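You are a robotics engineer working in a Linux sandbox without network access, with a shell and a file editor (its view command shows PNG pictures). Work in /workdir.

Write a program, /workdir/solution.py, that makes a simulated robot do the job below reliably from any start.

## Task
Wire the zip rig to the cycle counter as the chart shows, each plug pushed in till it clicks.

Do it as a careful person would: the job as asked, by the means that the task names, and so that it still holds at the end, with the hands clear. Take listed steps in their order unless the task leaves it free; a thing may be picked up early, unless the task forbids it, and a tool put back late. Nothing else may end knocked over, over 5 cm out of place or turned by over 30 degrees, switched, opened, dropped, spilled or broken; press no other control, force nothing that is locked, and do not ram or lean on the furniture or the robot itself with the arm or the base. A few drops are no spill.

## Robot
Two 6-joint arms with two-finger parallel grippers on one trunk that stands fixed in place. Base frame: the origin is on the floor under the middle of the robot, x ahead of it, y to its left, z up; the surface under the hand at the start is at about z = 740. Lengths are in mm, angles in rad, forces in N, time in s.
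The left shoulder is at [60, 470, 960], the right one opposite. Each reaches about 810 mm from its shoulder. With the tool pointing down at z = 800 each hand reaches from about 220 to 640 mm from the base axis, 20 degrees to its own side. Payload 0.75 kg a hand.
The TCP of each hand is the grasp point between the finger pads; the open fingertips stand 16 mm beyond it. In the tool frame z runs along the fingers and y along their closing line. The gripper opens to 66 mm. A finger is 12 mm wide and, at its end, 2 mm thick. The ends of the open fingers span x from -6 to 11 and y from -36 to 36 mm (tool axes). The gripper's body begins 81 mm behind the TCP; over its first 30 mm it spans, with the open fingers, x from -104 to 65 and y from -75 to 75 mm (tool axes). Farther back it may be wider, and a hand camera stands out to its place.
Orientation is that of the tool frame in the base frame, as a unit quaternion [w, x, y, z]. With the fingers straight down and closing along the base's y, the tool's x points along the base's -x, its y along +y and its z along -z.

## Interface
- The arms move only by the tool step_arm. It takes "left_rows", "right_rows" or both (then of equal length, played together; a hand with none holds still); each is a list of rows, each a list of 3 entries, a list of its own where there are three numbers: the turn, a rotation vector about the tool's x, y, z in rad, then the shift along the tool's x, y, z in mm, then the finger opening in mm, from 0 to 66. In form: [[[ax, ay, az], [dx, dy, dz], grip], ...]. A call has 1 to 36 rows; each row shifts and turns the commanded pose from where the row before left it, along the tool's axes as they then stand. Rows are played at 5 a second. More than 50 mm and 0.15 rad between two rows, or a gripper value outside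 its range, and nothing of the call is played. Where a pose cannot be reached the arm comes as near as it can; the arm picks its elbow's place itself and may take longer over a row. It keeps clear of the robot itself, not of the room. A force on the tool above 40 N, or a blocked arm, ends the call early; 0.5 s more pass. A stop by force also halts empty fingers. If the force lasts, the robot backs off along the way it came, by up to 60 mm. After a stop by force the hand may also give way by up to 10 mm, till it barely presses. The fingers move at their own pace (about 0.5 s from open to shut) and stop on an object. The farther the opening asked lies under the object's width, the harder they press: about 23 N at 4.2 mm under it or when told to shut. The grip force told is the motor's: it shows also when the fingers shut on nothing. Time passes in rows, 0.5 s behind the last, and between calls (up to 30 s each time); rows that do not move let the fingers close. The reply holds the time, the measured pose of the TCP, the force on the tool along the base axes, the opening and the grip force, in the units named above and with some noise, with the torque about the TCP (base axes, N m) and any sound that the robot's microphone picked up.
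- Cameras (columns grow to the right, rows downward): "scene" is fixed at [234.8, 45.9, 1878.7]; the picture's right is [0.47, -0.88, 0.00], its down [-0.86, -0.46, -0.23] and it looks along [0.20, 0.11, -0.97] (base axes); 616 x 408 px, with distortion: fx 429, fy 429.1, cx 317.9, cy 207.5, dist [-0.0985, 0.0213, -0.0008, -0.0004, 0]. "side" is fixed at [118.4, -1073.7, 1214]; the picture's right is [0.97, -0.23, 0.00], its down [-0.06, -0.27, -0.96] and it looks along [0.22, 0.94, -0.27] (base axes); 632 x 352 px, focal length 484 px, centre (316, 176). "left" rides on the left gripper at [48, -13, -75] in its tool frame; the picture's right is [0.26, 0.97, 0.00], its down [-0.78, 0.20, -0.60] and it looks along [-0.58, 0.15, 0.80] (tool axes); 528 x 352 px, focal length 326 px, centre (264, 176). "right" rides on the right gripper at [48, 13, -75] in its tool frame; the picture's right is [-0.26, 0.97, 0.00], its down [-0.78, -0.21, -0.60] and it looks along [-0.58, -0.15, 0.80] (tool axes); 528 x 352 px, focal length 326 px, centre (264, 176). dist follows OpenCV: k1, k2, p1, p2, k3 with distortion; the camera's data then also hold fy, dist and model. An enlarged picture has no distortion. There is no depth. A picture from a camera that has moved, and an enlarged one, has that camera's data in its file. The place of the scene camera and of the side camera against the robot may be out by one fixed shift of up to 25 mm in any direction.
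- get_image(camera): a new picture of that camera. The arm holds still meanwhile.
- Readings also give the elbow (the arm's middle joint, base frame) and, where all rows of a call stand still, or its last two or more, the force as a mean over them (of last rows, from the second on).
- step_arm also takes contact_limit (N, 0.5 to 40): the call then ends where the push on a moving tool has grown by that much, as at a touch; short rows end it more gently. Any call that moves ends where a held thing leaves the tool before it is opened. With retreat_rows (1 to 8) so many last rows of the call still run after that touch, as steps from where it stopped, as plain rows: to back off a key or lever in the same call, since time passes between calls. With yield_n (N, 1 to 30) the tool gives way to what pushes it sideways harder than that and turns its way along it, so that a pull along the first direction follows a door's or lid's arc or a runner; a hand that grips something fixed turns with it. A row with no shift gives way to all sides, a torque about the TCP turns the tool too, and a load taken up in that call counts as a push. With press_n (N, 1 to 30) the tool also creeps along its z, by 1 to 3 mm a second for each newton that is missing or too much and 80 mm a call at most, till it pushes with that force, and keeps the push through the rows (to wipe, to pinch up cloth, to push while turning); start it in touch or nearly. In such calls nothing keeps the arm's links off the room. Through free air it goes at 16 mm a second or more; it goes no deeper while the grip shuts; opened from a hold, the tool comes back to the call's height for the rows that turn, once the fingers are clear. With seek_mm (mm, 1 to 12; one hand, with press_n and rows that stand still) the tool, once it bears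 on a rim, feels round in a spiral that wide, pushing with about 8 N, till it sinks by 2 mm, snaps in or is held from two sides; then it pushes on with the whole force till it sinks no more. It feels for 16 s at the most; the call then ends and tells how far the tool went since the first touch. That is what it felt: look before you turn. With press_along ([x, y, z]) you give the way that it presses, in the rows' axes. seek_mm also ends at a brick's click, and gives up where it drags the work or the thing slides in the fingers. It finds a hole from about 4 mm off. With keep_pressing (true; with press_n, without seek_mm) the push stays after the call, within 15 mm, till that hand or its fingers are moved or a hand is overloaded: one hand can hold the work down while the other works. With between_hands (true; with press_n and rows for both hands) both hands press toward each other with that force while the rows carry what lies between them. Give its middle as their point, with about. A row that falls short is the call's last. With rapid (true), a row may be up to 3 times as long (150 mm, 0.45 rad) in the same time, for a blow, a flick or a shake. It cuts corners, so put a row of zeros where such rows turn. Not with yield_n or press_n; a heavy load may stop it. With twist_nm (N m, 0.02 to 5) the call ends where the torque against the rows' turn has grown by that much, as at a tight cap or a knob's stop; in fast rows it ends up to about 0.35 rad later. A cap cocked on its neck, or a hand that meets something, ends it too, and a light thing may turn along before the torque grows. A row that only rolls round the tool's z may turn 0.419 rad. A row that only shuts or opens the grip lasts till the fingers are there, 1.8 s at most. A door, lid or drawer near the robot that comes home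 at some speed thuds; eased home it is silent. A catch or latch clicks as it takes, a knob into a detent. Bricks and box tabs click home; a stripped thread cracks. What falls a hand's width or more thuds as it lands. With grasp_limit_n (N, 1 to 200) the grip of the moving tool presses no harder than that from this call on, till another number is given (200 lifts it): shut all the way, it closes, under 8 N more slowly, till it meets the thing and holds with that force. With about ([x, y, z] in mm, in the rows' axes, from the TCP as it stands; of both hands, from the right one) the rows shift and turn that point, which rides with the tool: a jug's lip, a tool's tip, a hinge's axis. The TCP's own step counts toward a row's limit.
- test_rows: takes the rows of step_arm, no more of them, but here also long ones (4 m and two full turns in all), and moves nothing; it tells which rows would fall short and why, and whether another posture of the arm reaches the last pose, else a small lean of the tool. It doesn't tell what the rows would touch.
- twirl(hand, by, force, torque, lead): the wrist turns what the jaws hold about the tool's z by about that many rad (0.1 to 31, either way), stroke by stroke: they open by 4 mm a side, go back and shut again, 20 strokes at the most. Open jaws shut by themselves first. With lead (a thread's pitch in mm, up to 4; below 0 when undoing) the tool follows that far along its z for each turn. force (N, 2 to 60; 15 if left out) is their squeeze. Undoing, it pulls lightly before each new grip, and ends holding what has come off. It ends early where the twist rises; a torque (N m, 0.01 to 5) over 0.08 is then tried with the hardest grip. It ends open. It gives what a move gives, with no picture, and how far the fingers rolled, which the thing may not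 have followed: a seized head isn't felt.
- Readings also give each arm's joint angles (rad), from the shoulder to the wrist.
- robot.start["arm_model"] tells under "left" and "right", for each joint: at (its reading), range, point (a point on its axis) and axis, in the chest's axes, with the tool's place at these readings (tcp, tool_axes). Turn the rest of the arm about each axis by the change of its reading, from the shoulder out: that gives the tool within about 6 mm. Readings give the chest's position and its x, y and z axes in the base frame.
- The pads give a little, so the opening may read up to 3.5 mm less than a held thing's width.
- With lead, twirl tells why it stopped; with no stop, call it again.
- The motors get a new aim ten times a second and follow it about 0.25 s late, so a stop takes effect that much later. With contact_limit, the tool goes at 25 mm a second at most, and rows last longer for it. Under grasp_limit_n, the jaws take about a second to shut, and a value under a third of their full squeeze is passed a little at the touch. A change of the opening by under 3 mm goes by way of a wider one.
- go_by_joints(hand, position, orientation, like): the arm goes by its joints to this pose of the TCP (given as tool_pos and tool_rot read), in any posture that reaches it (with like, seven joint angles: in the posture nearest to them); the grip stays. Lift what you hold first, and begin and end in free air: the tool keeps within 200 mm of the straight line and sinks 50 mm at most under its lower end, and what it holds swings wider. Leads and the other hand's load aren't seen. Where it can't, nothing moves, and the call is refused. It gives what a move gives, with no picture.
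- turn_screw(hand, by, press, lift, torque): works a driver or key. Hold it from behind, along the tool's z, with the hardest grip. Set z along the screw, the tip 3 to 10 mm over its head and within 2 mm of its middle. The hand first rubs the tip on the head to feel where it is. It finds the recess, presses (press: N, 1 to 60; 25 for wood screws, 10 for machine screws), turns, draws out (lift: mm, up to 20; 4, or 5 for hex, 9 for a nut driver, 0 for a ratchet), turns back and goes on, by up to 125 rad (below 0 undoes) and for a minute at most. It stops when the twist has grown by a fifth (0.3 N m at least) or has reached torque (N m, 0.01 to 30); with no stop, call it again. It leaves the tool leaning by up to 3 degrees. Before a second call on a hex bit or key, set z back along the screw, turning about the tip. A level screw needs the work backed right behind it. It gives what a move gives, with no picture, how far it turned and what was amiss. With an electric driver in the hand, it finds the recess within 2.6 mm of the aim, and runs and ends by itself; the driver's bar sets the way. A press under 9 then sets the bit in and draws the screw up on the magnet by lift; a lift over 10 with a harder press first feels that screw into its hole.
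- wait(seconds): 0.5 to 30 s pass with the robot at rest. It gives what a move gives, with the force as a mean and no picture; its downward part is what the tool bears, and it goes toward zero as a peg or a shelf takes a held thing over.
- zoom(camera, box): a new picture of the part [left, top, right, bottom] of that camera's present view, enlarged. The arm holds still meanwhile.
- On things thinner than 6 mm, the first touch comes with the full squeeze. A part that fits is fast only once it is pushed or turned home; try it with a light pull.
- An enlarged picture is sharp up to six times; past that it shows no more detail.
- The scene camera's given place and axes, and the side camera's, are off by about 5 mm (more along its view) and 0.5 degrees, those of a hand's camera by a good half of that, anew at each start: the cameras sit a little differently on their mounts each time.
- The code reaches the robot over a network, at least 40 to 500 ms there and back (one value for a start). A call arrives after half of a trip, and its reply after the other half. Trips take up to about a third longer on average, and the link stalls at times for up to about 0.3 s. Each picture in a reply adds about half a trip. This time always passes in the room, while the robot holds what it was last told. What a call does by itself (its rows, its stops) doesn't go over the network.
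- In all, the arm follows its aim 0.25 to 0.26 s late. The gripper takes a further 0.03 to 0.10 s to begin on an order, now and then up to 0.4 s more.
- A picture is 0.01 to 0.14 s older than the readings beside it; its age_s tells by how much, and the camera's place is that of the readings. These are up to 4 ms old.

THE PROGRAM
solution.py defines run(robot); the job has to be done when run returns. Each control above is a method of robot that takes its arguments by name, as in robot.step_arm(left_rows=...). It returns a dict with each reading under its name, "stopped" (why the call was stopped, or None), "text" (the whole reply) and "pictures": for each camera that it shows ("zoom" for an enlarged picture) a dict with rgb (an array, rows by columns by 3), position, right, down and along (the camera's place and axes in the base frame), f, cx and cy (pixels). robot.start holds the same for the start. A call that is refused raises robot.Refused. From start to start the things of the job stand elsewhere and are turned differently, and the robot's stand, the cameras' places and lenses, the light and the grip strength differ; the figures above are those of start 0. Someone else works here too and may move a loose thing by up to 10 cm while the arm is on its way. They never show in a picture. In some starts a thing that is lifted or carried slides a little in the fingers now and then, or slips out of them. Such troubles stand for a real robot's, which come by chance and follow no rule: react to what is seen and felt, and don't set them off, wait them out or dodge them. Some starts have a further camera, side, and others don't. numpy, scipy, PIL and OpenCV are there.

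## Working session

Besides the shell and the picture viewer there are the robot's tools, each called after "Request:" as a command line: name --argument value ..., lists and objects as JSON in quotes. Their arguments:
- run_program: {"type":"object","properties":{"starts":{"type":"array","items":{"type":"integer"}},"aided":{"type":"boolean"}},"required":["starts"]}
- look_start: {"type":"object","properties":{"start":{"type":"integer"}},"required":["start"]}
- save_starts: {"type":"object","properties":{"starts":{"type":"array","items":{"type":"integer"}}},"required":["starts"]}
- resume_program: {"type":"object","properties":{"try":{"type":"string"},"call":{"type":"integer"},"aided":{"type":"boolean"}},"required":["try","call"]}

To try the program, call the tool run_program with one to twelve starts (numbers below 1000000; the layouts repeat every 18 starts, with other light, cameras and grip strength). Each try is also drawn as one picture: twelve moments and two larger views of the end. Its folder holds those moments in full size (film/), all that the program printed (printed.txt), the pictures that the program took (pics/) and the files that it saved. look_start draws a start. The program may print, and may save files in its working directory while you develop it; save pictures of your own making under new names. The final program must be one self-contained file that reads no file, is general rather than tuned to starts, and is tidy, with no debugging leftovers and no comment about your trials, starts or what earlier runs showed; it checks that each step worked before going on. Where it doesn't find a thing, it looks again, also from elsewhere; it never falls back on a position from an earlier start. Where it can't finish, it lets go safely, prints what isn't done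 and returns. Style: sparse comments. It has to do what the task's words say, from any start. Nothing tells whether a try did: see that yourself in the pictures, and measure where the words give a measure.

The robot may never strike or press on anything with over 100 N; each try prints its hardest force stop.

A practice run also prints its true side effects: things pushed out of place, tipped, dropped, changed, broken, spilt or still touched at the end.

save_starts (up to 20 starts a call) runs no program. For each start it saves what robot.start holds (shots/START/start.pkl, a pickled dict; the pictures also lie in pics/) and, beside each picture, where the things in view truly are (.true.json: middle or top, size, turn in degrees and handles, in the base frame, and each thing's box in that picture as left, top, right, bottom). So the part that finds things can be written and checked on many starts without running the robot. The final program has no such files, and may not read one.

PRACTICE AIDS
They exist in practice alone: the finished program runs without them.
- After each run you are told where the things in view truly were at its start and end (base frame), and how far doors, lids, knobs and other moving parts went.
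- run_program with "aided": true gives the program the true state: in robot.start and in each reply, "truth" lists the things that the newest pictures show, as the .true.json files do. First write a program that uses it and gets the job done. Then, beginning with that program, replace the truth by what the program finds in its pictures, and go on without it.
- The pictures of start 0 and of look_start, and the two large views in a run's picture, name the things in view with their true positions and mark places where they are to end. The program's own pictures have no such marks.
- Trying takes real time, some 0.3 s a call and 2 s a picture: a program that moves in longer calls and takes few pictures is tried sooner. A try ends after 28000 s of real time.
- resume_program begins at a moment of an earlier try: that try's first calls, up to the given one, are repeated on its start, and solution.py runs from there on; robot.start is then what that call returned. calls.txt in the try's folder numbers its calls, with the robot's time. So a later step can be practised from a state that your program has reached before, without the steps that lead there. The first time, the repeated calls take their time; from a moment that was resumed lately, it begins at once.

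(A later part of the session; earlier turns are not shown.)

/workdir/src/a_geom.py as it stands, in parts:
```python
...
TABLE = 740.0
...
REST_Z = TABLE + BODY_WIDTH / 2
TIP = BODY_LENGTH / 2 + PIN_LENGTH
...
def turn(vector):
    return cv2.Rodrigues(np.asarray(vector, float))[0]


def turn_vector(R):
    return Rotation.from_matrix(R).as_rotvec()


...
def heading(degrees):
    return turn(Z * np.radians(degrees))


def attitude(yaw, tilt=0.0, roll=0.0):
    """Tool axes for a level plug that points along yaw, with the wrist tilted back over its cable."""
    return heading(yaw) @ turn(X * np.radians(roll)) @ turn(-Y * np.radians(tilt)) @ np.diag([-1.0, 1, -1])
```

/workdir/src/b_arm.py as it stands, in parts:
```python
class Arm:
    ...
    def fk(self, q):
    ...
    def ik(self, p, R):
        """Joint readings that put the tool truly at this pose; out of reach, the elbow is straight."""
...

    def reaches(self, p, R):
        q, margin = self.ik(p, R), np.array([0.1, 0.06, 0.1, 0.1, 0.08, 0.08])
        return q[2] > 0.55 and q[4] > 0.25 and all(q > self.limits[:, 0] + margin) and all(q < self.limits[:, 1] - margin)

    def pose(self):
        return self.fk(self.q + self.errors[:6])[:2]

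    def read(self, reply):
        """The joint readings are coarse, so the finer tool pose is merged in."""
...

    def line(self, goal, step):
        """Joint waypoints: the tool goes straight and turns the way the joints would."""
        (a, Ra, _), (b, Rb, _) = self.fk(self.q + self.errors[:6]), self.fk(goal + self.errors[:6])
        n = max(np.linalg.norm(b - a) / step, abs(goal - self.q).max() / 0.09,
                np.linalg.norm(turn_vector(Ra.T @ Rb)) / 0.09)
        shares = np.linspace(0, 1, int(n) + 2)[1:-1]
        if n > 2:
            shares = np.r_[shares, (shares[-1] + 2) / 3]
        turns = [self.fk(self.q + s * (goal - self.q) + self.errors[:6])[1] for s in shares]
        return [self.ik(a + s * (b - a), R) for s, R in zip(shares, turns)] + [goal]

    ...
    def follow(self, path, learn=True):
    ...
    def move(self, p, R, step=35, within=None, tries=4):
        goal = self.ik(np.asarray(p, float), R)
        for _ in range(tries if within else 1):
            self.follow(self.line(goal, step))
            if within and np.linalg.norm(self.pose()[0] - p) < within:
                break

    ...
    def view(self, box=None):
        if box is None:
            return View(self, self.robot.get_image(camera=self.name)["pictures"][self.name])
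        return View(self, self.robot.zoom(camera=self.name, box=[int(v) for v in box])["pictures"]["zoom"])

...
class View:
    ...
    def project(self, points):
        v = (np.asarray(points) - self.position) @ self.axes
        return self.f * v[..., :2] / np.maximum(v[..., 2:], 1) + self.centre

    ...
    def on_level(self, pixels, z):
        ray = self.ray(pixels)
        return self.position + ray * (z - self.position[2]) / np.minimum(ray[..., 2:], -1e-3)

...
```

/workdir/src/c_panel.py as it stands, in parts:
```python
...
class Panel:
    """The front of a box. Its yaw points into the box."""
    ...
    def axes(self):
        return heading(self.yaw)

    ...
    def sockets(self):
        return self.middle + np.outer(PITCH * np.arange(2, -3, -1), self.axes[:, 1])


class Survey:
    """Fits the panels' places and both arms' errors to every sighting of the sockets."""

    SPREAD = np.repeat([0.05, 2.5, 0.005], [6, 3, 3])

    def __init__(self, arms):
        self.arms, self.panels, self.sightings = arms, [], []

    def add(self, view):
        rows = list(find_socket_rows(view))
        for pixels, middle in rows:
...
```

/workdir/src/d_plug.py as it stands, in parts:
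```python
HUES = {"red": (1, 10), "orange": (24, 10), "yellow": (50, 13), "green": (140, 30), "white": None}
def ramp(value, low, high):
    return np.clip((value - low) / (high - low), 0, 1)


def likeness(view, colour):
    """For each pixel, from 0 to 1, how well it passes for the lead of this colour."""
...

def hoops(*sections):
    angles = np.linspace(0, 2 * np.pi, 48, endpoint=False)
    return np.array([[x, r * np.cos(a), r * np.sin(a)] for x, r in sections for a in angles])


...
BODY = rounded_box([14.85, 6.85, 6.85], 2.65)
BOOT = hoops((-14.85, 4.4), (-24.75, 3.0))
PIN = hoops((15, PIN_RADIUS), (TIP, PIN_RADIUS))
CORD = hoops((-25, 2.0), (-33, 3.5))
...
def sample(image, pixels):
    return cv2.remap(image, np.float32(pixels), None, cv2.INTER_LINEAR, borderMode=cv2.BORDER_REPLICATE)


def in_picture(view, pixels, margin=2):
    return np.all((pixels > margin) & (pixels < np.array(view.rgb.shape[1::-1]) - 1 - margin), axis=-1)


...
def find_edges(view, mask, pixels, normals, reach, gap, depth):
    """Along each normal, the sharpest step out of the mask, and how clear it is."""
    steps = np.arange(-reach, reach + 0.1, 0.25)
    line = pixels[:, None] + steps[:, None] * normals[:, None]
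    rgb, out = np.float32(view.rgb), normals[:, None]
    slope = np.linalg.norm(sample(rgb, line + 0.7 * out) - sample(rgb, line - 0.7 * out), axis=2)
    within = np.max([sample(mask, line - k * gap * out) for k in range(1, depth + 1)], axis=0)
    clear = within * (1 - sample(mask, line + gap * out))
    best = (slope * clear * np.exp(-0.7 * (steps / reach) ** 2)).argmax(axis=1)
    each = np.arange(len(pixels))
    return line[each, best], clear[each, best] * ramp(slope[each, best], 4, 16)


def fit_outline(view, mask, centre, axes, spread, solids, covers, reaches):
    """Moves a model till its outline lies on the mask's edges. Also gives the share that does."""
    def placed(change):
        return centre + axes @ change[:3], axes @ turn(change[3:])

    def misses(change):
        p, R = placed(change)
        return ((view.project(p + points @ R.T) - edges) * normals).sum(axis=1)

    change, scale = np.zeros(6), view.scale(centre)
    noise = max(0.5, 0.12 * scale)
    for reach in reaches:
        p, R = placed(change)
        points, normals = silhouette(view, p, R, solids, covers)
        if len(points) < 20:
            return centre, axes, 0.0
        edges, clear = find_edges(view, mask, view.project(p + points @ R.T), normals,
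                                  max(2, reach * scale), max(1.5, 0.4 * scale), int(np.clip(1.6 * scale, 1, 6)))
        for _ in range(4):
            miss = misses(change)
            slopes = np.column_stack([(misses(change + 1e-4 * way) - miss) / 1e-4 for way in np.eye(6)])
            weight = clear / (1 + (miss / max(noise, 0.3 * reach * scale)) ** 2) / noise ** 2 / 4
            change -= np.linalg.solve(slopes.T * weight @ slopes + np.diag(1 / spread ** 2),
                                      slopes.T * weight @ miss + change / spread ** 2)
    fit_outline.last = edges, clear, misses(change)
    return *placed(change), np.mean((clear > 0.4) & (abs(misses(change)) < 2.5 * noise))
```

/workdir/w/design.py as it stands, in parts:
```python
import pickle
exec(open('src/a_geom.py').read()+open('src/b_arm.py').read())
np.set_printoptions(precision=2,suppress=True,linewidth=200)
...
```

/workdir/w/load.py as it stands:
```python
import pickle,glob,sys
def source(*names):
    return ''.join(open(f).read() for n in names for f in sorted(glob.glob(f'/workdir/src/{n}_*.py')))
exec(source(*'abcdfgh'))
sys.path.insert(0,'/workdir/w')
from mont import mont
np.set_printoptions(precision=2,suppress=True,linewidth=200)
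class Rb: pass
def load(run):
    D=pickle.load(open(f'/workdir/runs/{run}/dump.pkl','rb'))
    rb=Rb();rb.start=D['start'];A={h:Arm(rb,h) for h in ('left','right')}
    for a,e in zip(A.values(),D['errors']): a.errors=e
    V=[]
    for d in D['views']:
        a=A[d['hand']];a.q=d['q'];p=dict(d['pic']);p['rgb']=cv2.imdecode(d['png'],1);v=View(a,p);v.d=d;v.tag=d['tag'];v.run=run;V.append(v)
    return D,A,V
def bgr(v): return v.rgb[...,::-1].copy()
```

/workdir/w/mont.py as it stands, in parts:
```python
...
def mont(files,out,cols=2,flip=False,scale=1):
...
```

```bash
cd /workdir; cat >> src/d_plug.py <<'E'


@dataclass(eq=False)
class Plug:
    """The middle of a plug's body, and its axes with x along the pin."""

    colour: str
    centre: np.ndarray
    axes: np.ndarray
    score: float = 0.0

    @property
    def yaw(self):
        return np.degrees(np.arctan2(self.axes[1, 0], self.axes[0, 0]))


LYING = np.array([8, 8, 1, 0.05, 0.05, 0.3])


def fit_plug(view, mask, guess, spread, reaches):
    return Plug(guess.colour, *fit_outline(view, mask, guess.centre, guess.axes, spread,
                                           [BODY, BOOT], [PIN, CORD], reaches))


def cord_behind(view, mask, plug):
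    """From -1 to 1: how much more of the lead is seen behind the plug than ahead of it."""
    fan = np.array([[r * heading(a)[:, 0] for a in np.linspace(-1, 1, 21) * 0.55 * r] for r in range(20, 75, 5)])
    seen = []
    for sign in (-1, 1):
        pixels = view.project(plug.centre + sign * fan @ plug.axes.T)
        seen.append(np.mean((sample(mask, pixels) * in_picture(view, pixels)).max(axis=1)))
    return seen[0] - seen[1]


def on_open_table(view, panels, point):
    low = view.position + np.linspace(0.6, 1, 20)[:, None] * (point - view.position)
    return 150 < point[0] < 680 and abs(point[1]) < 720 and not any(p.depth(low).max() > 0 for p in panels)


def find_plugs(view, colour, panels):
    """The plugs of this colour that lie on the table: places where the lead is thick, tried both ways round."""
    mask, plugs = likeness(view, colour), []
    thickness = cv2.distanceTransform(np.uint8(mask > 0.5), cv2.DIST_L2, 5)
    pixels = np.dstack(np.meshgrid(np.arange(mask.shape[1]), np.arange(mask.shape[0])))
    places = view.on_level(pixels, REST_Z)
    distance = (places - view.position) @ view.axes[:, 2]
    thickness *= distance / view.f * (distance < 600)
    for _ in range(12):
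        peak = np.unravel_index(thickness.argmax(), mask.shape)
        if thickness[peak] < 4.5:
            break
        near = np.linalg.norm(places - places[peak], axis=2) < max(30, 2.5 * thickness[peak])
        core = places[near & (thickness > 0.65 * thickness[peak])]
        wide, thickness[near] = thickness[peak] > 14, 0
        if wide or len(core) < 6 or not on_open_table(view, panels, core.mean(axis=0)):
            continue
        long = np.linalg.eigh(np.cov(core[:, :2].T))[1][:, 1]
        fits = [fit_plug(view, mask, Plug(colour, core.mean(axis=0), heading(yaw)), LYING, (6, 4, 2.5, 1.5, 1))
                for yaw in np.degrees(np.arctan2(long[1], long[0])) + np.array([0, 180])]
        best = max(fits, key=lambda plug: plug.score + 0.5 * cord_behind(view, mask, plug))
        if best.score > 0.55:
            plugs.append(best)
    return plugs
E
python3 - <<'E'
s=open('/workdir/src/c_panel.py').read()
s=s.replace('''

class Survey:''','''
    def depth(self, points):
        """How deep points lie in the box, or in what stands on it; negative outside."""
        x, y, z = np.moveaxis((points - self.middle) @ self.axes, -1, 0)
        return np.max([np.min([x - back, 122 - abs(y), top - z], axis=0) for back, top in ((0, 42), (22, 72))], axis=0)


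class Survey:''')
open('/workdir/src/c_panel.py','w').write(s)
E
cat > w/p5.py <<'E'
exec(open('/workdir/w/p1.py').read().split("if __name__")[0])
miss=[];bad=[]
for r in ('018_start1','018_start6','018_start12'):
    D,A,V=load(r);P=[Panel(*p) for p in D['panels']]
    for i,v in enumerate(V):
        if v.tag.startswith(('table','above','pre')):
            t0=time.time();out=[]
            F=[p for c in HUES for p in find_plugs(v,c,P)];t0=time.time()-t0
            T=list(v.d['truth'])
            for p in F:
                m=[t for t in T if t[0]==p.colour and np.linalg.norm(t[1]-p.centre)<40]
                if m:
                    t=m[0];T=[u for u in T if u is not t];e=p.centre+10*p.axes[:,0]-t[1];ey=(p.yaw-t[2]+180)%360-180
                    out.append('%s %.2f(%.0f,%.0f|%.0f)'%(p.colour[0],p.score,e[0],e[1],ey))
                    if abs(ey)>10: bad.append((v,p))
                else: out.append('FALSE %s %.2f %s'%(p.colour,p.score,p.centre));bad.append((v,p))
            print(r[4:],i,v.tag,'%.1fs'%t0,*out,'| missed',[t[0] for t in T])
            miss+=[(v,t) for t in T]
def crop(v,c,h=40):
    u=np.int32(v.project(c))+200;im=cv2.copyMakeBorder(bgr(v),200,200,200,200,0);u=np.clip(u,h,np.array(im.shape[1::-1])-h);return cv2.resize(im[u[1]-h:u[1]+h,u[0]-h:u[0]+h],(160,160))
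mont([crop(v,t[1]) for v,t in miss][:96],'w/m.png',12)
if bad: mont([crop(v,p.centre) for v,p in bad],'w/m2.png',8)
E
python3 w/p5.py
```

```text
start1 10 table 0.2s r 1.00(-5,1|-0) o 0.95(-5,2|-1) w 1.00(-6,1|-1) | missed ['red', 'yellow', 'yellow', 'green', 'green', 'white', 'orange']
start1 11 table 0.3s r 0.87(-5,3|-0) o 0.99(-5,3|-1) g 1.00(-7,1|-1) | missed ['red', 'yellow', 'yellow', 'green', 'white', 'white', 'orange']
start1 12 table 0.3s r 0.99(-5,2|0) o 1.00(-5,3|0) g 0.99(-7,2|-0) w 0.99(-6,2|-0) | missed ['red', 'yellow', 'yellow', 'green', 'white', 'orange']
start1 13 table 0.3s g 1.00(-7,3|1) FALSE white 0.57 [545.18 646.77 747.02] FALSE white 0.64 [533.62 646.26 747.15] w 0.99(-6,3|-0) | missed ['red', 'red', 'yellow', 'yellow', 'green', 'white', 'orange', 'orange']
start1 14 table 0.2s | missed ['red', 'red', 'yellow', 'yellow', 'green', 'green', 'white', 'white', 'orange', 'orange']
start1 23 table 0.3s r 1.00(-1,2|1) o 1.00(0,2|2) y 0.98(-1,1|-2) w 1.00(-3,1|1) | missed ['red', 'yellow', 'green', 'green', 'white', 'orange']
start1 24 table 0.3s r 1.00(-2,1|1) y 0.99(-2,0|-2) g 1.00(-2,2|0) w 0.99(-3,1|1) | missed ['red', 'yellow', 'green', 'white', 'orange', 'orange']
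start1 25 table 0.4s r 1.00(-2,1|1) o 1.00(-1,1|1) y 1.00(-2,1|-1) g 1.00(-2,3|1) w 0.61(-3,1|1) FALSE white 0.60 [ 438.59 -651.38  747.03] | missed ['red', 'yellow', 'green', 'white', 'orange']
start1 26 table 0.5s o 1.00(-0,2|1) y 0.99(-2,1|-2) FALSE white 0.56 [ 512.58 -674.75  746.98] FALSE white 0.68 [ 500.96 -667.71  747.18] | missed ['red', 'red', 'yellow', 'green', 'green', 'white', 'white', 'orange']
start1 27 above white 0.2s w 1.00(-9,-17|180) | missed ['red', 'red', 'yellow', 'yellow', 'green', 'green', 'white', 'orange', 'orange']
start1 28 pre white 0.2s r 1.00(-6,3|0) w 0.90(-9,-17|-180) | missed ['red', 'yellow', 'yellow', 'green', 'green', 'white', 'orange', 'orange']
start1 30 above green 0.3s g 0.95(-7,4|0) | missed ['red', 'red', 'yellow', 'yellow', 'green', 'white', 'white', 'orange', 'orange']
start1 31 pre green 0.2s g 0.91(-7,4|1) | missed ['red', 'red', 'yellow', 'yellow', 'green', 'white', 'white', 'orange', 'orange']
start1 33 above orange 0.2s r 0.65(-6,3|2) o 0.94(-8,-16|-179) | missed ['red', 'yellow', 'yellow', 'green', 'green', 'white', 'white', 'orange']
start1 34 pre orange 0.3s o 1.00(-7,3|0) | missed ['red', 'red', 'yellow', 'yellow', 'green', 'green', 'white', 'white', 'orange']
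start1 36 above green 0.4s r 0.69(-3,2|-0) o 0.92(-2,2|-1) g 0.94(-3,3|-0) | missed ['red', 'yellow', 'yellow', 'green', 'white', 'white', 'orange']
start1 37 pre green 0.4s o 0.57(5,16|162) g 0.87(-3,2|0) | missed ['red', 'red', 'yellow', 'yellow', 'green', 'white', 'white', 'orange']
start1 39 above orange 0.5s o 1.00(-1,3|-0) FALSE white 0.67 [ 161.95 -420.12  747.11] FALSE white 0.57 [ 426.67 -587.46  747.02] | missed ['red', 'red', 'yellow', 'yellow', 'green', 'green', 'white', 'white', 'orange']
start1 40 pre orange 0.3s o 1.00(-2,2|0) | missed ['red', 'red', 'yellow', 'yellow', 'green', 'green', 'white', 'white', 'orange']
start1 42 above red 0.3s r 1.00(-3,2|-1) o 1.00(-2,1|1) g 0.64(-13,21|-140) | missed ['red', 'yellow', 'yellow', 'green', 'white', 'white', 'orange']
start1 43 pre red 0.4s r 0.95(-3,1|-0) | missed ['red', 'yellow', 'yellow', 'green', 'green', 'white', 'white', 'orange', 'orange']
start6 10 table 0.1s o 1.00(7,-5|-1) y 1.00(7,-3|-2) | missed ['red', 'red', 'yellow', 'green', 'green', 'white', 'white', 'orange']
start6 11 table 0.3s r 0.91(9,-5|-3) y 0.88(7,-4|-2) FALSE white 0.84 [230.19 533.97 747.01] w 0.99(9,-3|-3) FALSE white 0.79 [230.82 523.53 747.21] | missed ['red', 'yellow', 'green', 'green', 'white', 'orange', 'orange']
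start6 12 table 0.2s o 1.00(7,-5|-1) y 1.00(7,-4|-1) g 0.99(7,-7|-3) FALSE white 0.56 [216.07 162.18 746.99] | missed ['red', 'red', 'yellow', 'green', 'white', 'white', 'orange']
start6 13 table 0.3s r 0.98(9,-4|-2) o 1.00(7,-4|-0) y 0.95(8,-3|-2) g 0.99(7,-7|-1) w 1.00(10,-3|-2) FALSE white 0.68 [231.81 655.3  747.11] | missed ['red', 'yellow', 'green', 'white', 'orange']
start6 14 table 0.2s r 0.93(9,-3|-1) g 1.00(7,-6|-0) w 1.00(10,-4|-3) | missed ['red', 'yellow', 'yellow', 'green', 'white', 'orange', 'orange']
start6 22 table 0.3s r 0.98(-2,-5|-1) o 0.62(-4,-7|-0) y 0.67(-3,-5|2) g 0.99(-4,-7|-1) w 0.98(-3,-5|-1) | missed ['red', 'yellow', 'green', 'white', 'orange']
start6 23 table 0.3s r 0.99(-2,-6|-2) o 1.00(-4,-6|-1) y 0.97(-3,-5|0) g 0.99(-4,-8|-1) FALSE white 0.57 [ 487.31 -446.54  747.12] w 0.80(-5,15|179) | missed ['red', 'yellow', 'green', 'white', 'orange']
start6 24 table 0.3s o 1.00(-4,-6|-2) y 0.73(-4,15|179) g 1.00(-4,-8|-1) FALSE white 0.56 [ 484.77 -557.6   747.09] FALSE white 0.60 [ 474.44 -550.49  747.21] | missed ['red', 'red', 'yellow', 'green', 'white', 'white', 'orange']
start6 25 table 0.1s | missed ['red', 'red', 'yellow', 'yellow', 'green', 'green', 'white', 'white', 'orange', 'orange']
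start6 26 above white 0.1s | missed ['red', 'red', 'yellow', 'yellow', 'green', 'green', 'white', 'white', 'orange', 'orange']
start6 27 pre white 0.2s r 0.91(10,-23|180) w 0.97(9,-23|179) | missed ['red', 'yellow', 'yellow', 'green', 'green', 'white', 'orange', 'orange']
start6 29 above yellow 0.2s o 0.88(6,-4|-11) y 1.00(7,-3|-1) w 0.97(9,-3|-1) | missed ['red', 'red', 'yellow', 'green', 'green', 'white', 'orange']
start6 30 pre yellow 0.2s o 1.00(7,-5|-1) y 0.89(7,-3|-1) w 0.89(9,-3|0) | missed ['red', 'red', 'yellow', 'green', 'green', 'white', 'orange']
start6 32 above green 0.2s g 0.89(8,-26|180) | missed ['red', 'red', 'yellow', 'yellow', 'green', 'white', 'white', 'orange', 'orange']
start6 33 pre green 0.2s g 0.97(7,-6|-1) | missed ['red', 'red', 'yellow', 'yellow', 'green', 'white', 'white', 'orange', 'orange']
start6 35 above white 0.3s r 0.89(-2,-7|-1) o 1.00(-4,-7|-1) y 0.91(-3,-5|-1) | missed ['red', 'yellow', 'green', 'green', 'white', 'white', 'orange']
start6 36 pre white 0.3s r 0.76(-2,-9|-1) y 0.84(-3,-8|-2) | missed ['red', 'yellow', 'green', 'green', 'white', 'white', 'orange', 'orange']
start6 38 above yellow 0.3s o 1.00(-4,-7|-1) | missed ['red', 'red', 'yellow', 'yellow', 'green', 'green', 'white', 'white', 'orange']
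start6 39 pre yellow 0.3s o 0.86(-3,-8|1) y 0.89(-4,-6|-2) | missed ['red', 'red', 'yellow', 'green', 'green', 'white', 'white', 'orange']
start6 41 above orange 0.4s o 0.99(-4,-7|-1) FALSE white 0.69 [ 214.06 -286.79  747.17] | missed ['red', 'red', 'yellow', 'yellow', 'green', 'green', 'white', 'white', 'orange']
start6 42 pre orange 0.3s o 0.92(-4,-8|-1) FALSE white 0.66 [ 216.15 -280.22  747.56] | missed ['red', 'red', 'yellow', 'yellow', 'green', 'green', 'white', 'white', 'orange']
start12 13 table 0.2s r 0.75(2,-0|-0) g 0.99(2,1|4) w 1.00(2,-1|-1) FALSE white 0.77 [585.7   97.91 747.1 ] | missed ['red', 'yellow', 'yellow', 'green', 'white', 'orange', 'orange']
start12 14 table 0.2s r 0.55(6,-41|-161) o 1.00(2,-1|-1) y 1.00(2,-1|-0) g 0.97(2,0|1) | missed ['red', 'yellow', 'green', 'white', 'white', 'orange']
start12 15 table 0.2s o 1.00(2,-0|-0) y 1.00(2,-0|-1) w 1.00(1,-1|-0) FALSE white 0.60 [578.71 363.68 746.97] | missed ['red', 'red', 'yellow', 'green', 'green', 'white', 'orange']
start12 16 table 0.3s o 1.00(2,-1|0) y 1.00(2,-1|-1) w 1.00(2,-1|-0) | missed ['red', 'red', 'yellow', 'green', 'green', 'white', 'orange']
start12 17 table 0.2s | missed ['red', 'red', 'yellow', 'yellow', 'green', 'green', 'white', 'white', 'orange', 'orange']
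start12 26 table 0.1s y 1.00(0,-2|-1) w 1.00(0,-3|-1) | missed ['red', 'red', 'yellow', 'green', 'green', 'white', 'orange', 'orange']
start12 27 table 0.2s o 1.00(1,-3|-0) y 0.93(2,-2|-2) g 1.00(-0,-3|-0) w 1.00(2,-3|-1) FALSE white 0.60 [ 432.69 -545.69  747.18] | missed ['red', 'red', 'yellow', 'green', 'white', 'orange']
start12 28 table 0.3s r 1.00(2,-3|1) o 1.00(2,-3|-1) y 0.98(3,-1|-1) g 1.00(1,-3|-0) FALSE white 0.56 [ 488.93 -558.    747.08] FALSE white 0.97 [ 432.23 -662.86  747.15] FALSE white 0.62 [ 478.48 -550.94  747.19] | missed ['red', 'yellow', 'green', 'white', 'white', 'orange']
start12 29 table 0.3s r 0.99(2,-3|-0) g 1.00(1,-3|-1) FALSE white 0.62 [ 477.36 -654.65  747.19] | missed ['red', 'yellow', 'yellow', 'green', 'white', 'white', 'orange', 'orange']
start12 30 above white 0.2s y 0.59(0,-1|4) w 1.00(2,-21|180) | missed ['red', 'red', 'yellow', 'green', 'green', 'white', 'orange', 'orange']
start12 31 pre white 0.2s w 0.96(2,-21|180) | missed ['red', 'red', 'yellow', 'yellow', 'green', 'green', 'white', 'orange', 'orange']
start12 33 above yellow 0.1s y 0.97(1,-1|-1) | missed ['red', 'red', 'yellow', 'green', 'green', 'white', 'white', 'orange', 'orange']
start12 34 pre yellow 0.2s y 0.96(2,-1|-1) | missed ['red', 'red', 'yellow', 'green', 'green', 'white', 'white', 'orange', 'orange']
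start12 36 above orange 0.2s o 1.00(1,-1|-0) | missed ['red', 'red', 'yellow', 'yellow', 'green', 'green', 'white', 'white', 'orange']
start12 37 pre orange 0.3s o 1.00(1,-1|-0) | missed ['red', 'red', 'yellow', 'yellow', 'green', 'green', 'white', 'white', 'orange']
start12 39 above white 0.3s FALSE white 0.69 [ 169.01 -233.56  747.1 ] | missed ['red', 'red', 'yellow', 'yellow', 'green', 'green', 'white', 'white', 'orange', 'orange']
start12 40 pre white 0.3s w 0.84(4,16|-180) | missed ['red', 'red', 'yellow', 'yellow', 'green', 'green', 'white', 'orange', 'orange']
start12 42 above green 0.4s g 1.00(2,-3|0) | missed ['red', 'red', 'yellow', 'yellow', 'green', 'white', 'white', 'orange', 'orange']
start12 43 pre green 0.3s g 0.99(2,-3|-0) | missed ['red', 'red', 'yellow', 'yellow', 'green', 'white', 'white', 'orange', 'orange']
start12 45 above orange 0.3s o 1.00(2,-4|-0) g 1.00(-2,16|179) | missed ['red', 'red', 'yellow', 'yellow', 'green', 'white', 'white', 'orange']
start12 46 pre orange 0.2s o 0.97(1,-3|-0) g 1.00(-2,16|179) | missed ['red', 'red', 'yellow', 'yellow', 'green', 'white', 'white', 'orange']
```

View /workdir/w/m.png

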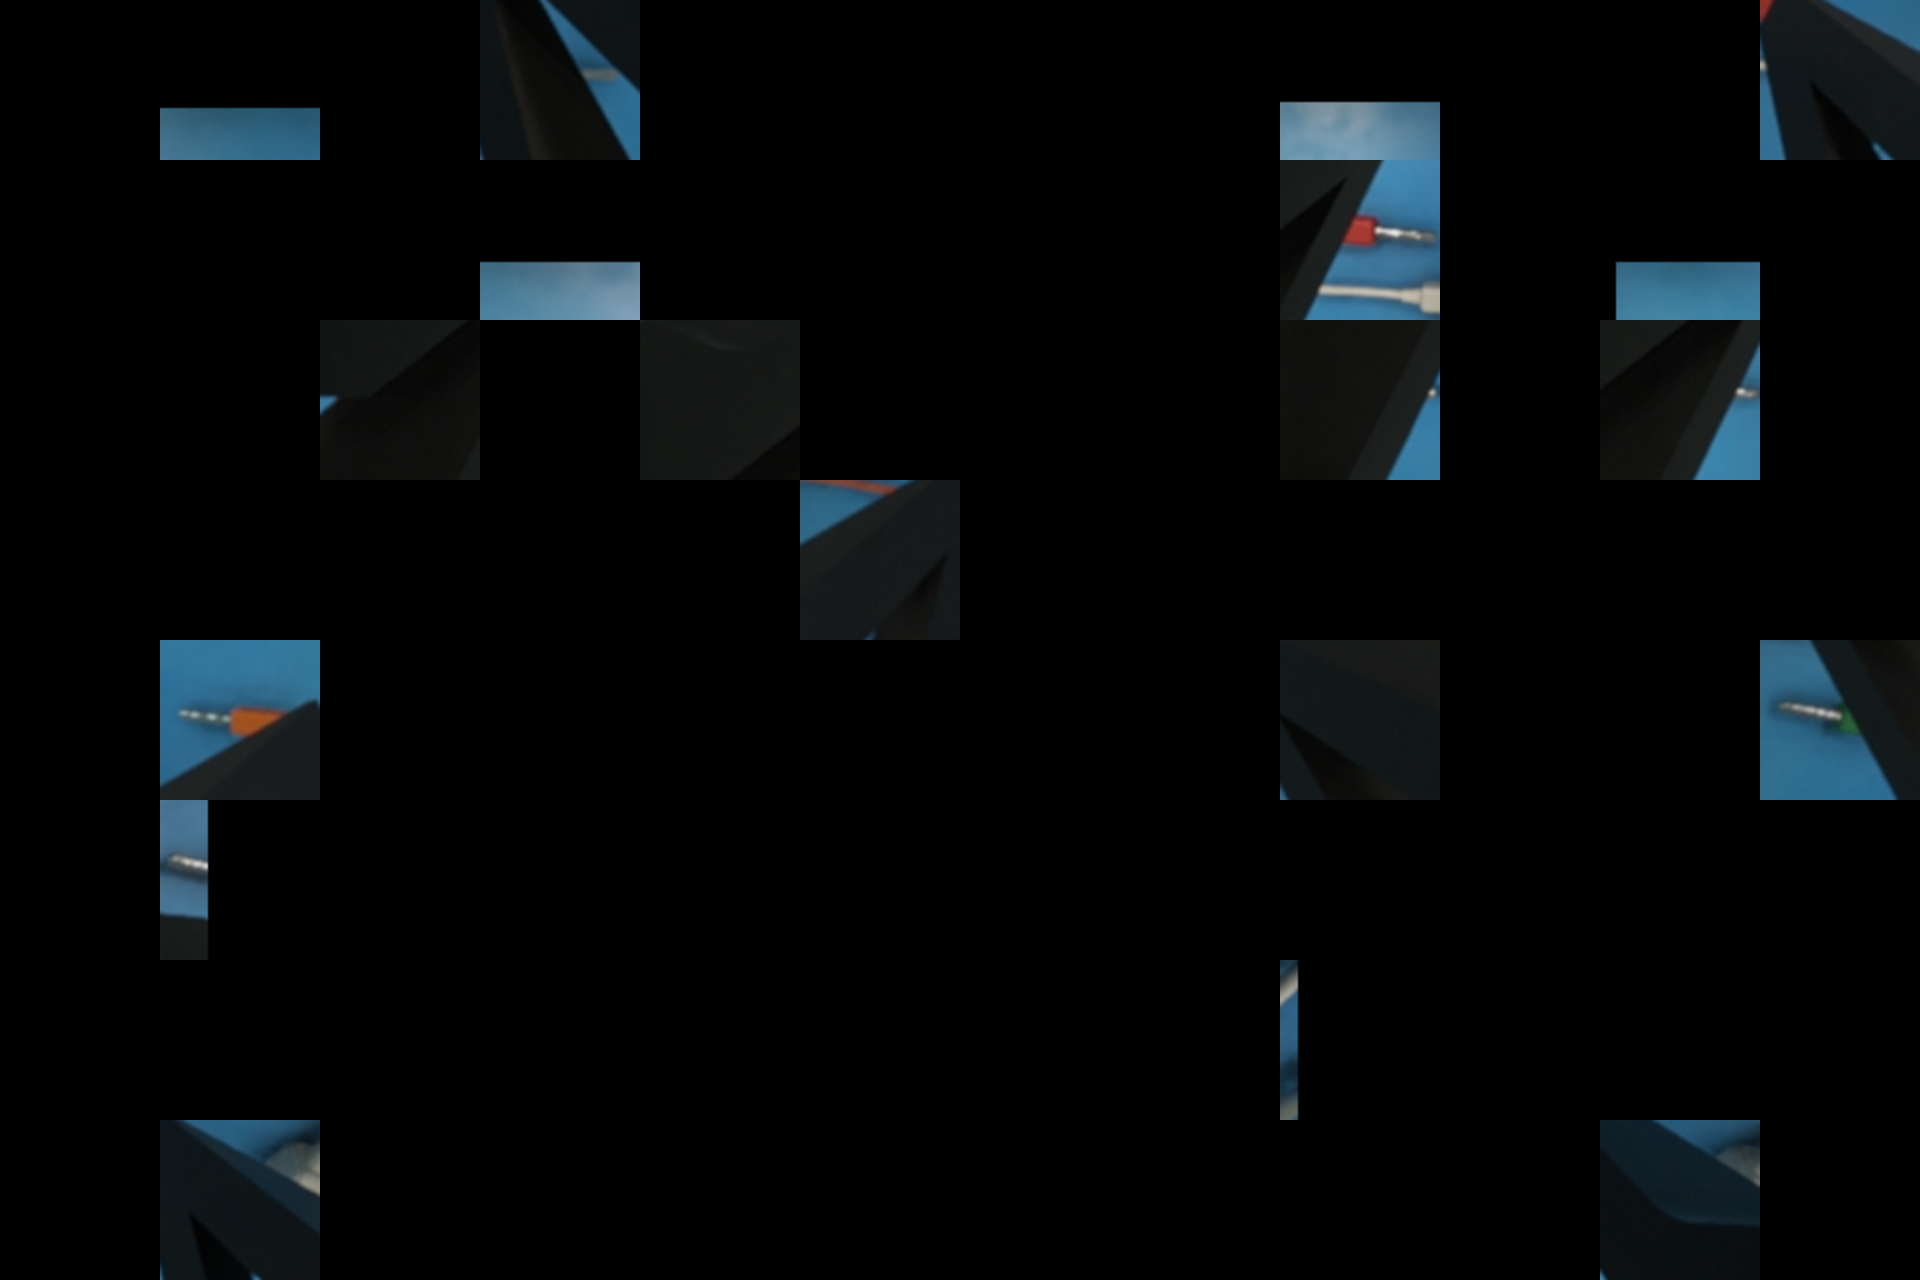

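```bash
cd /workdir; python3 - <<'E'
s=open('src/d_plug.py').read()
s=s.replace("""    return line[each, best], clear[each, best] * ramp(slope[each, best], 4, 16)
""","""    contrast = slope / (np.linalg.norm(sample(rgb, line), axis=2) + 20)
    return line[each, best], (clear * ramp(contrast, 0.04, 0.14))[each, best]
""")
s=s.replace('''def hoops(''','''def bare_table(view):
    hue, saturation, value = cv2.split(cv2.cvtColor(np.float32(view.rgb), cv2.COLOR_RGB2HSV))
    return np.float32((abs(hue - 206) < 18) & (saturation > 0.3) & (value > 70))


def hoops(''')
a=s.index("def cord_behind");b=s.index("def on_open_table")
s=s[:a]+'''def seen_share(view, mask, plug, points):
    pixels = view.project(plug.centre + np.atleast_3d(points) @ plug.axes.T)
    return sample(mask, pixels) * in_picture(view, pixels)


def cord_behind(view, mask, plug):
    """From -1 to 1: how much more of the lead is seen behind the plug than ahead of it."""
    fan = np.array([[r * heading(a)[:, 0] for a in np.linspace(-1, 1, 21) * 0.55 * r] for r in range(20, 75, 5)])
    return seen_share(view, mask, plug, -fan).max(axis=1).mean() - seen_share(view, mask, plug, fan).max(axis=1).mean()


def patch(xs, ys):
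    return np.array([[[x, y, 0.0] for x in xs] for y in ys])


'''+s[b:]
s=s.replace("""        if best.score > 0.55:
            plugs.append(best)
""","""        filled = seen_share(view, mask, best, patch(range(-22, 12, 2), (-2, 0, 2))).mean()
        flanked = seen_share(view, bare, best, patch(range(-24, 30, 2), (-17, -13, 13, 17))).mean()
        if best.score > 0.6 and filled > 0.7 and flanked > 0.4 and cord_behind(view, mask, best) > 0.15:
            best.score *= seen_share(view, lit, best, patch(range(-60, 61, 4), (0,))).mean()
            plugs.append(best)
""")
s=s.replace("    mask, plugs = likeness(view, colour), []\n","    mask, bare, lit, plugs = likeness(view, colour), bare_table(view), np.float32(view.rgb.max(axis=2) > 55), []\n")
open('src/d_plug.py','w').write(s)
s=open('w/p5.py').read()
s=s.replace("T=list(v.d['truth'])","T=[t for t in v.d['truth'] if all(in_picture(v,u:=v.project(t[1]+k*heading(t[2])@X),3) and v.rgb[int(u[1]),int(u[0])].max()>60 for k in (-30,-10,10))];T0=v.d['truth']")
s=s.replace("m=[t for t in T if","m=[t for t in T0 if")
open('w/p5.py','w').write(s)
E
python3 w/p5.py | grep -E "FALSE|\|-?[0-9]{2,3}\)|missed \['"
```

```text
start1 13 table 0.3s g 0.97(-7,4|1) FALSE white 0.55 [533.91 646.44 747.15] w 0.99(-6,3|-0) | missed []
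start1 25 table 0.4s r 0.87(-2,1|1) o 0.99(-1,1|1) y 0.99(-2,1|-1) g 1.00(-2,2|1) | missed ['white']
start1 27 above white 0.3s w 0.65(-9,-17|180) | missed []
start1 33 above orange 0.3s r 0.53(-6,3|2) | missed ['white']
start1 34 pre orange 0.3s o 0.77(-7,3|0) | missed ['white']
start1 40 pre orange 0.3s | missed ['orange']
start6 11 table 0.3s y 0.88(7,-4|-2) w 0.83(9,-4|-3) FALSE white 0.50 [230.94 522.78 747.19] | missed ['red']
start6 13 table 0.3s r 0.98(9,-4|-2) o 0.87(7,-4|-0) g 0.99(7,-7|-1) w 1.00(10,-3|-2) | missed ['yellow']
start6 23 table 0.3s r 0.89(-2,-6|-2) o 1.00(-4,-6|-1) y 0.97(-3,-5|0) g 0.99(-4,-8|-1) w 0.55(-5,15|179) | missed []
start6 27 pre white 0.2s w 0.67(9,-24|179) | missed []
start6 30 pre yellow 0.2s | missed ['yellow', 'white', 'orange']
start6 33 pre green 0.2s | missed ['green']
start6 36 pre white 0.3s r 0.31(-2,-8|-1) y 0.74(-3,-8|-1) | missed ['white']
start12 14 table 0.2s o 0.81(2,-1|-1) y 1.00(2,-1|-0) g 0.98(2,0|1) | missed ['red']
start12 30 above white 0.2s w 0.58(2,-21|180) | missed []
start12 31 pre white 0.3s w 0.71(2,-21|180) | missed []
start12 34 pre yellow 0.2s | missed ['yellow']
start12 36 above orange 0.2s | missed ['white']
start12 37 pre orange 0.3s | missed ['orange']
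start12 39 above white 0.3s | missed ['orange']
start12 40 pre white 0.3s w 0.59(4,16|-180) | missed []
start12 42 above green 0.4s | missed ['red']
start12 45 above orange 0.3s g 0.58(-2,16|178) | missed []
```

View /workdir/w/m.png

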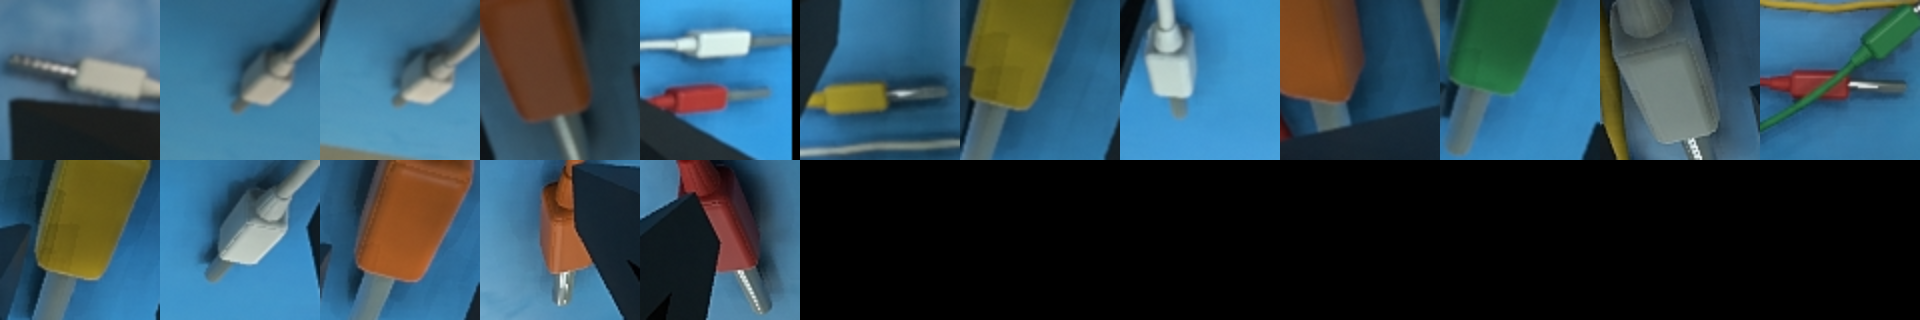

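```bash
cd /workdir; python3 - <<'E'
s=open('src/b_arm.py').read()
s=s.replace('''    def reaches(self, p, R):
        q, margin = self.ik(p, R), np.array([0.1, 0.06, 0.1, 0.1, 0.08, 0.08])
        return q[2] > 0.55 and q[4] > 0.25 and all(q > self.limits[:, 0] + margin) and all(q < self.limits[:, 1] - margin)
''','''    def at_ease(self, q, spare=1.0):
        """Away from the joints' ends, the straight elbow and the straight wrist."""
        margin = spare * np.array([0.1, 0.06, 0.55, 0.1, 0.08, 0.08])
        return q[4] > 0.25 * spare and all(q > self.limits[:, 0] + margin) and all(q < self.limits[:, 1] - margin)

    def reaches(self, p, R):
        return self.at_ease(self.ik(p, R))
''')
s=s.replace('''    def line(self, goal, step):
        """Joint waypoints: the tool goes straight and turns the way the joints would."""
        (a, Ra, _), (b, Rb, _) = self.fk(self.q + self.errors[:6]), self.fk(goal + self.errors[:6])
        n = max(np.linalg.norm(b - a) / step, abs(goal - self.q).max() / 0.09,
                np.linalg.norm(turn_vector(Ra.T @ Rb)) / 0.09)
        shares = np.linspace(0, 1, int(n) + 2)[1:-1]
        if n > 2:
            shares = np.r_[shares, (shares[-1] + 2) / 3]
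        turns = [self.fk(self.q + s * (goal - self.q) + self.errors[:6])[1] for s in shares]
''','''    def line(self, start, goal, step):
        """Joint waypoints: the tool goes straight and turns the way the joints would."""
        (a, Ra), (b, Rb) = self.pose(start), self.pose(goal)
        n = max(np.linalg.norm(b - a) / step, abs(goal - start).max() / 0.09,
                np.linalg.norm(turn_vector(Ra.T @ Rb)) / 0.09)
        shares = np.linspace(0, 1, int(n) + 2)[1:-1]
        if n > 2:
            shares = np.r_[shares, (shares[-1] + 2) / 3]
        turns = [self.pose(start + s * (goal - start))[1] for s in shares]
''')
s=s.replace('''    def pose(self):
        return self.fk(self.q + self.errors[:6])[:2]
''','''    def pose(self, q=None):
        return self.fk((self.q if q is None else q) + self.errors[:6])[:2]
''')
s=s.replace("self.follow(self.line(goal, step))","self.follow(self.line(self.q, goal, step))")
open('src/b_arm.py','w').write(s)
s=open('src/d_plug.py').read()
s=s.replace("    fit_outline.last = edges, clear, misses(change)\n","    fit_outline.last = edges, clear, misses(change)  # DBG\n")
s=s.replace('''    thickness = cv2.distanceTransform(np.uint8(mask > 0.5), cv2.DIST_L2, 5)
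''','''    bridged = cv2.morphologyEx(mask, cv2.MORPH_CLOSE, cv2.getStructuringElement(cv2.MORPH_ELLIPSE, (9, 9)))
    mask = np.maximum(mask, bridged * (1 - bare))
    thickness = cv2.distanceTransform(np.uint8(mask > 0.5), cv2.DIST_L2, 5)
''')
open('src/d_plug.py','w').write(s)
E
python3 w/p5.py | grep table | grep -E "FALSE|\|-?[0-9]{2,3}\)|missed \['"
cat > src/g_room.py <<'E'


@dataclass(eq=False)
class Socket:
    panel: Panel
    index: int
    name: str
    colour: str
    seated: bool = False
    tries: int = 0

    @property
    def mouth(self):
        return self.panel.sockets[self.index]

    @property
    def axis(self):
        return self.panel.axes[:, 0]

    def plug_at(self, depth, roll=0.0):
        """A plug in line with the socket, its pin so deep in it."""
        return Plug(self.colour, self.mouth + (depth - TIP) * self.axis, self.panel.axes @ turn(X * np.radians(roll)))


def block(*spans):
    return list(itertools.product(*(np.linspace(low, high, 2 + int((high - low) / 35)) for low, high in spans)))


HAND = np.array(block((-28, 28), (-75, 75), (-110, -75)) + block((35, 66), (-25, 25), (-105, -68))
                + block((-104, -55), (-35, 35), (-135, -85)) + block((-35, 35), (-35, 35), (-230, -110)))


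def fingers(opening):
    return np.array([[x, sign * (opening / 2 + y), 16 - 58 * t] for t in np.linspace(0, 1, 7) for sign in (-1, 1)
                     for x in (-6 - 24 * t, 8 + 22 * t) for y in (0, 2 + 26 * t)])


def tool_pose(plug, hold):
    """Where the tool is when the plug, held like this, lies there. A hold is a plug in the tool's frame."""
    R = plug.axes @ hold.axes.T
    return plug.centre - R @ hold.centre, R


def hold_for(plug, tilt, lean, opening, gap=1.0):
    """The hold that a plug on the table gets from fingers whose tips just clear the table."""
    R = attitude(plug.yaw, tilt, lean)
    lowest = (fingers(opening) @ R[2]).min()
    along = (plug.centre[2] - TABLE - gap + lowest - R[2, 0]) / R[2, 2]
    return Plug(plug.colour, np.array([1, 0, along]), R.T @ heading(plug.yaw))


class Room:
    """What is known of the table: the boxes, their sockets, the loose plugs and the bare places."""

    CELLS = np.dstack(np.meshgrid(np.arange(150, 650, 2.0), np.arange(-700, 700, 2.0), [TABLE + 3], indexing="ij"))

    def __init__(self, panels):
        self.panels, self.sockets, self.loose = panels, [], []
        self.clutter = np.ones(self.CELLS.shape[:1] + (700,), np.float32)

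    def clearance(self, p, R, opening, hold=None):
        """The least gap between the hand, with what it holds, and anything that stands on the table."""
        body = p + HAND @ R.T
        points = [body, p + fingers(opening) @ R.T]
        if hold:
            points.append(p + (hold.centre + np.outer([-20, 0, 15, 30, TIP], hold.axes[:, 0])) @ R.T)
        points = np.concatenate(points)
        gaps = [body[:, 2].min() - TABLE - 12] + [-panel.depth(points).max() for panel in self.panels]
        gaps += [panel.x + 105 - points[:, 0].max() for panel in self.panels]
        for socket in self.sockets:
            if socket.seated:
                gaps.append((abs(points - socket.mouth + 20 * socket.axis) - [20, 7, 7]).max(axis=1).min())
        return min(gaps)

    def open_sockets(self, colour=None):
        return [s for s in self.sockets if not s.seated and colour in (None, s.colour)]

    def plugs(self, colour):
        return [plug for plug in self.loose if plug.colour == colour]

    def forget(self, plug):
        self.loose = [p for p in self.loose if p.colour != plug.colour or np.linalg.norm(p.centre - plug.centre) > 30]

    def note(self, view):
        lit = np.float32(view.rgb.max(axis=2) > 55)
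        for colour in {socket.colour for socket in self.open_sockets()}:
            mask = likeness(view, colour)
            for plug in self.plugs(colour):
                middle = patch(range(-12, 13, 3), (-3, 0, 3))
                if seen_share(view, lit, plug, middle).min() > 0.5 > 2 * seen_share(view, mask, plug, middle).mean():
                    self.forget(plug)
            for plug in find_plugs(view, colour, self.panels):
                same = [p.score for p in self.plugs(colour) if np.linalg.norm(p.centre - plug.centre) < 8]
                if plug.score > max([0.75, *same]) - 0.15:
                    self.forget(plug)
                    self.loose.append(plug)
        pixels = view.project(self.CELLS)
        shown = in_picture(view, pixels) & (sample(cv2.erode(lit, np.ones((5, 5))), pixels) > 0.9)
        self.clutter[shown] = 1 - sample(bare_table(view), pixels)[shown]

    def cluttered(self, plug, points):
        x, y, _ = (plug.centre + points[:, :] @ plug.axes.T).T
        return map_coordinates(self.clutter, [(x - 150) / 2, (y + 700) / 2], order=1, cval=1).mean()
E
python3 - <<'E'
s=open('/workdir/src/g_room.py').read()
s=s.replace('''    CELLS = np.dstack(np.meshgrid(np.arange(150, 650, 2.0), np.arange(-700, 700, 2.0), [TABLE + 3], indexing="ij"))
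''','''    CELLS = np.dstack([*np.mgrid[150:650:2, -700:700:2], np.full((250, 700), TABLE + 3)])
''').replace("np.ones(self.CELLS.shape[:1] + (700,), np.float32)","np.ones(self.CELLS.shape[:2])").replace("points[:, :] @","points @")
open('/workdir/src/g_room.py','w').write(s)
E
```

```text
start1 13 table 0.4s g 0.97(-7,4|1) FALSE white 0.55 [533.91 646.44 747.15] w 0.99(-6,3|-0) | missed []
start6 11 table 0.3s y 0.88(7,-3|-2) w 0.83(9,-4|-3) FALSE white 0.50 [230.88 522.66 747.2 ] | missed ['red']
start6 13 table 0.4s r 0.98(9,-4|-2) o 0.87(7,-4|-0) g 0.99(7,-7|-1) w 1.00(10,-3|-2) FALSE white 0.29 [233.6  725.53 747.14] | missed ['yellow']
start6 23 table 0.4s r 0.89(-2,-6|-2) o 1.00(-4,-6|-1) y 0.97(-3,-5|0) g 0.99(-4,-8|-1) w 0.59(-5,15|179) | missed []
```

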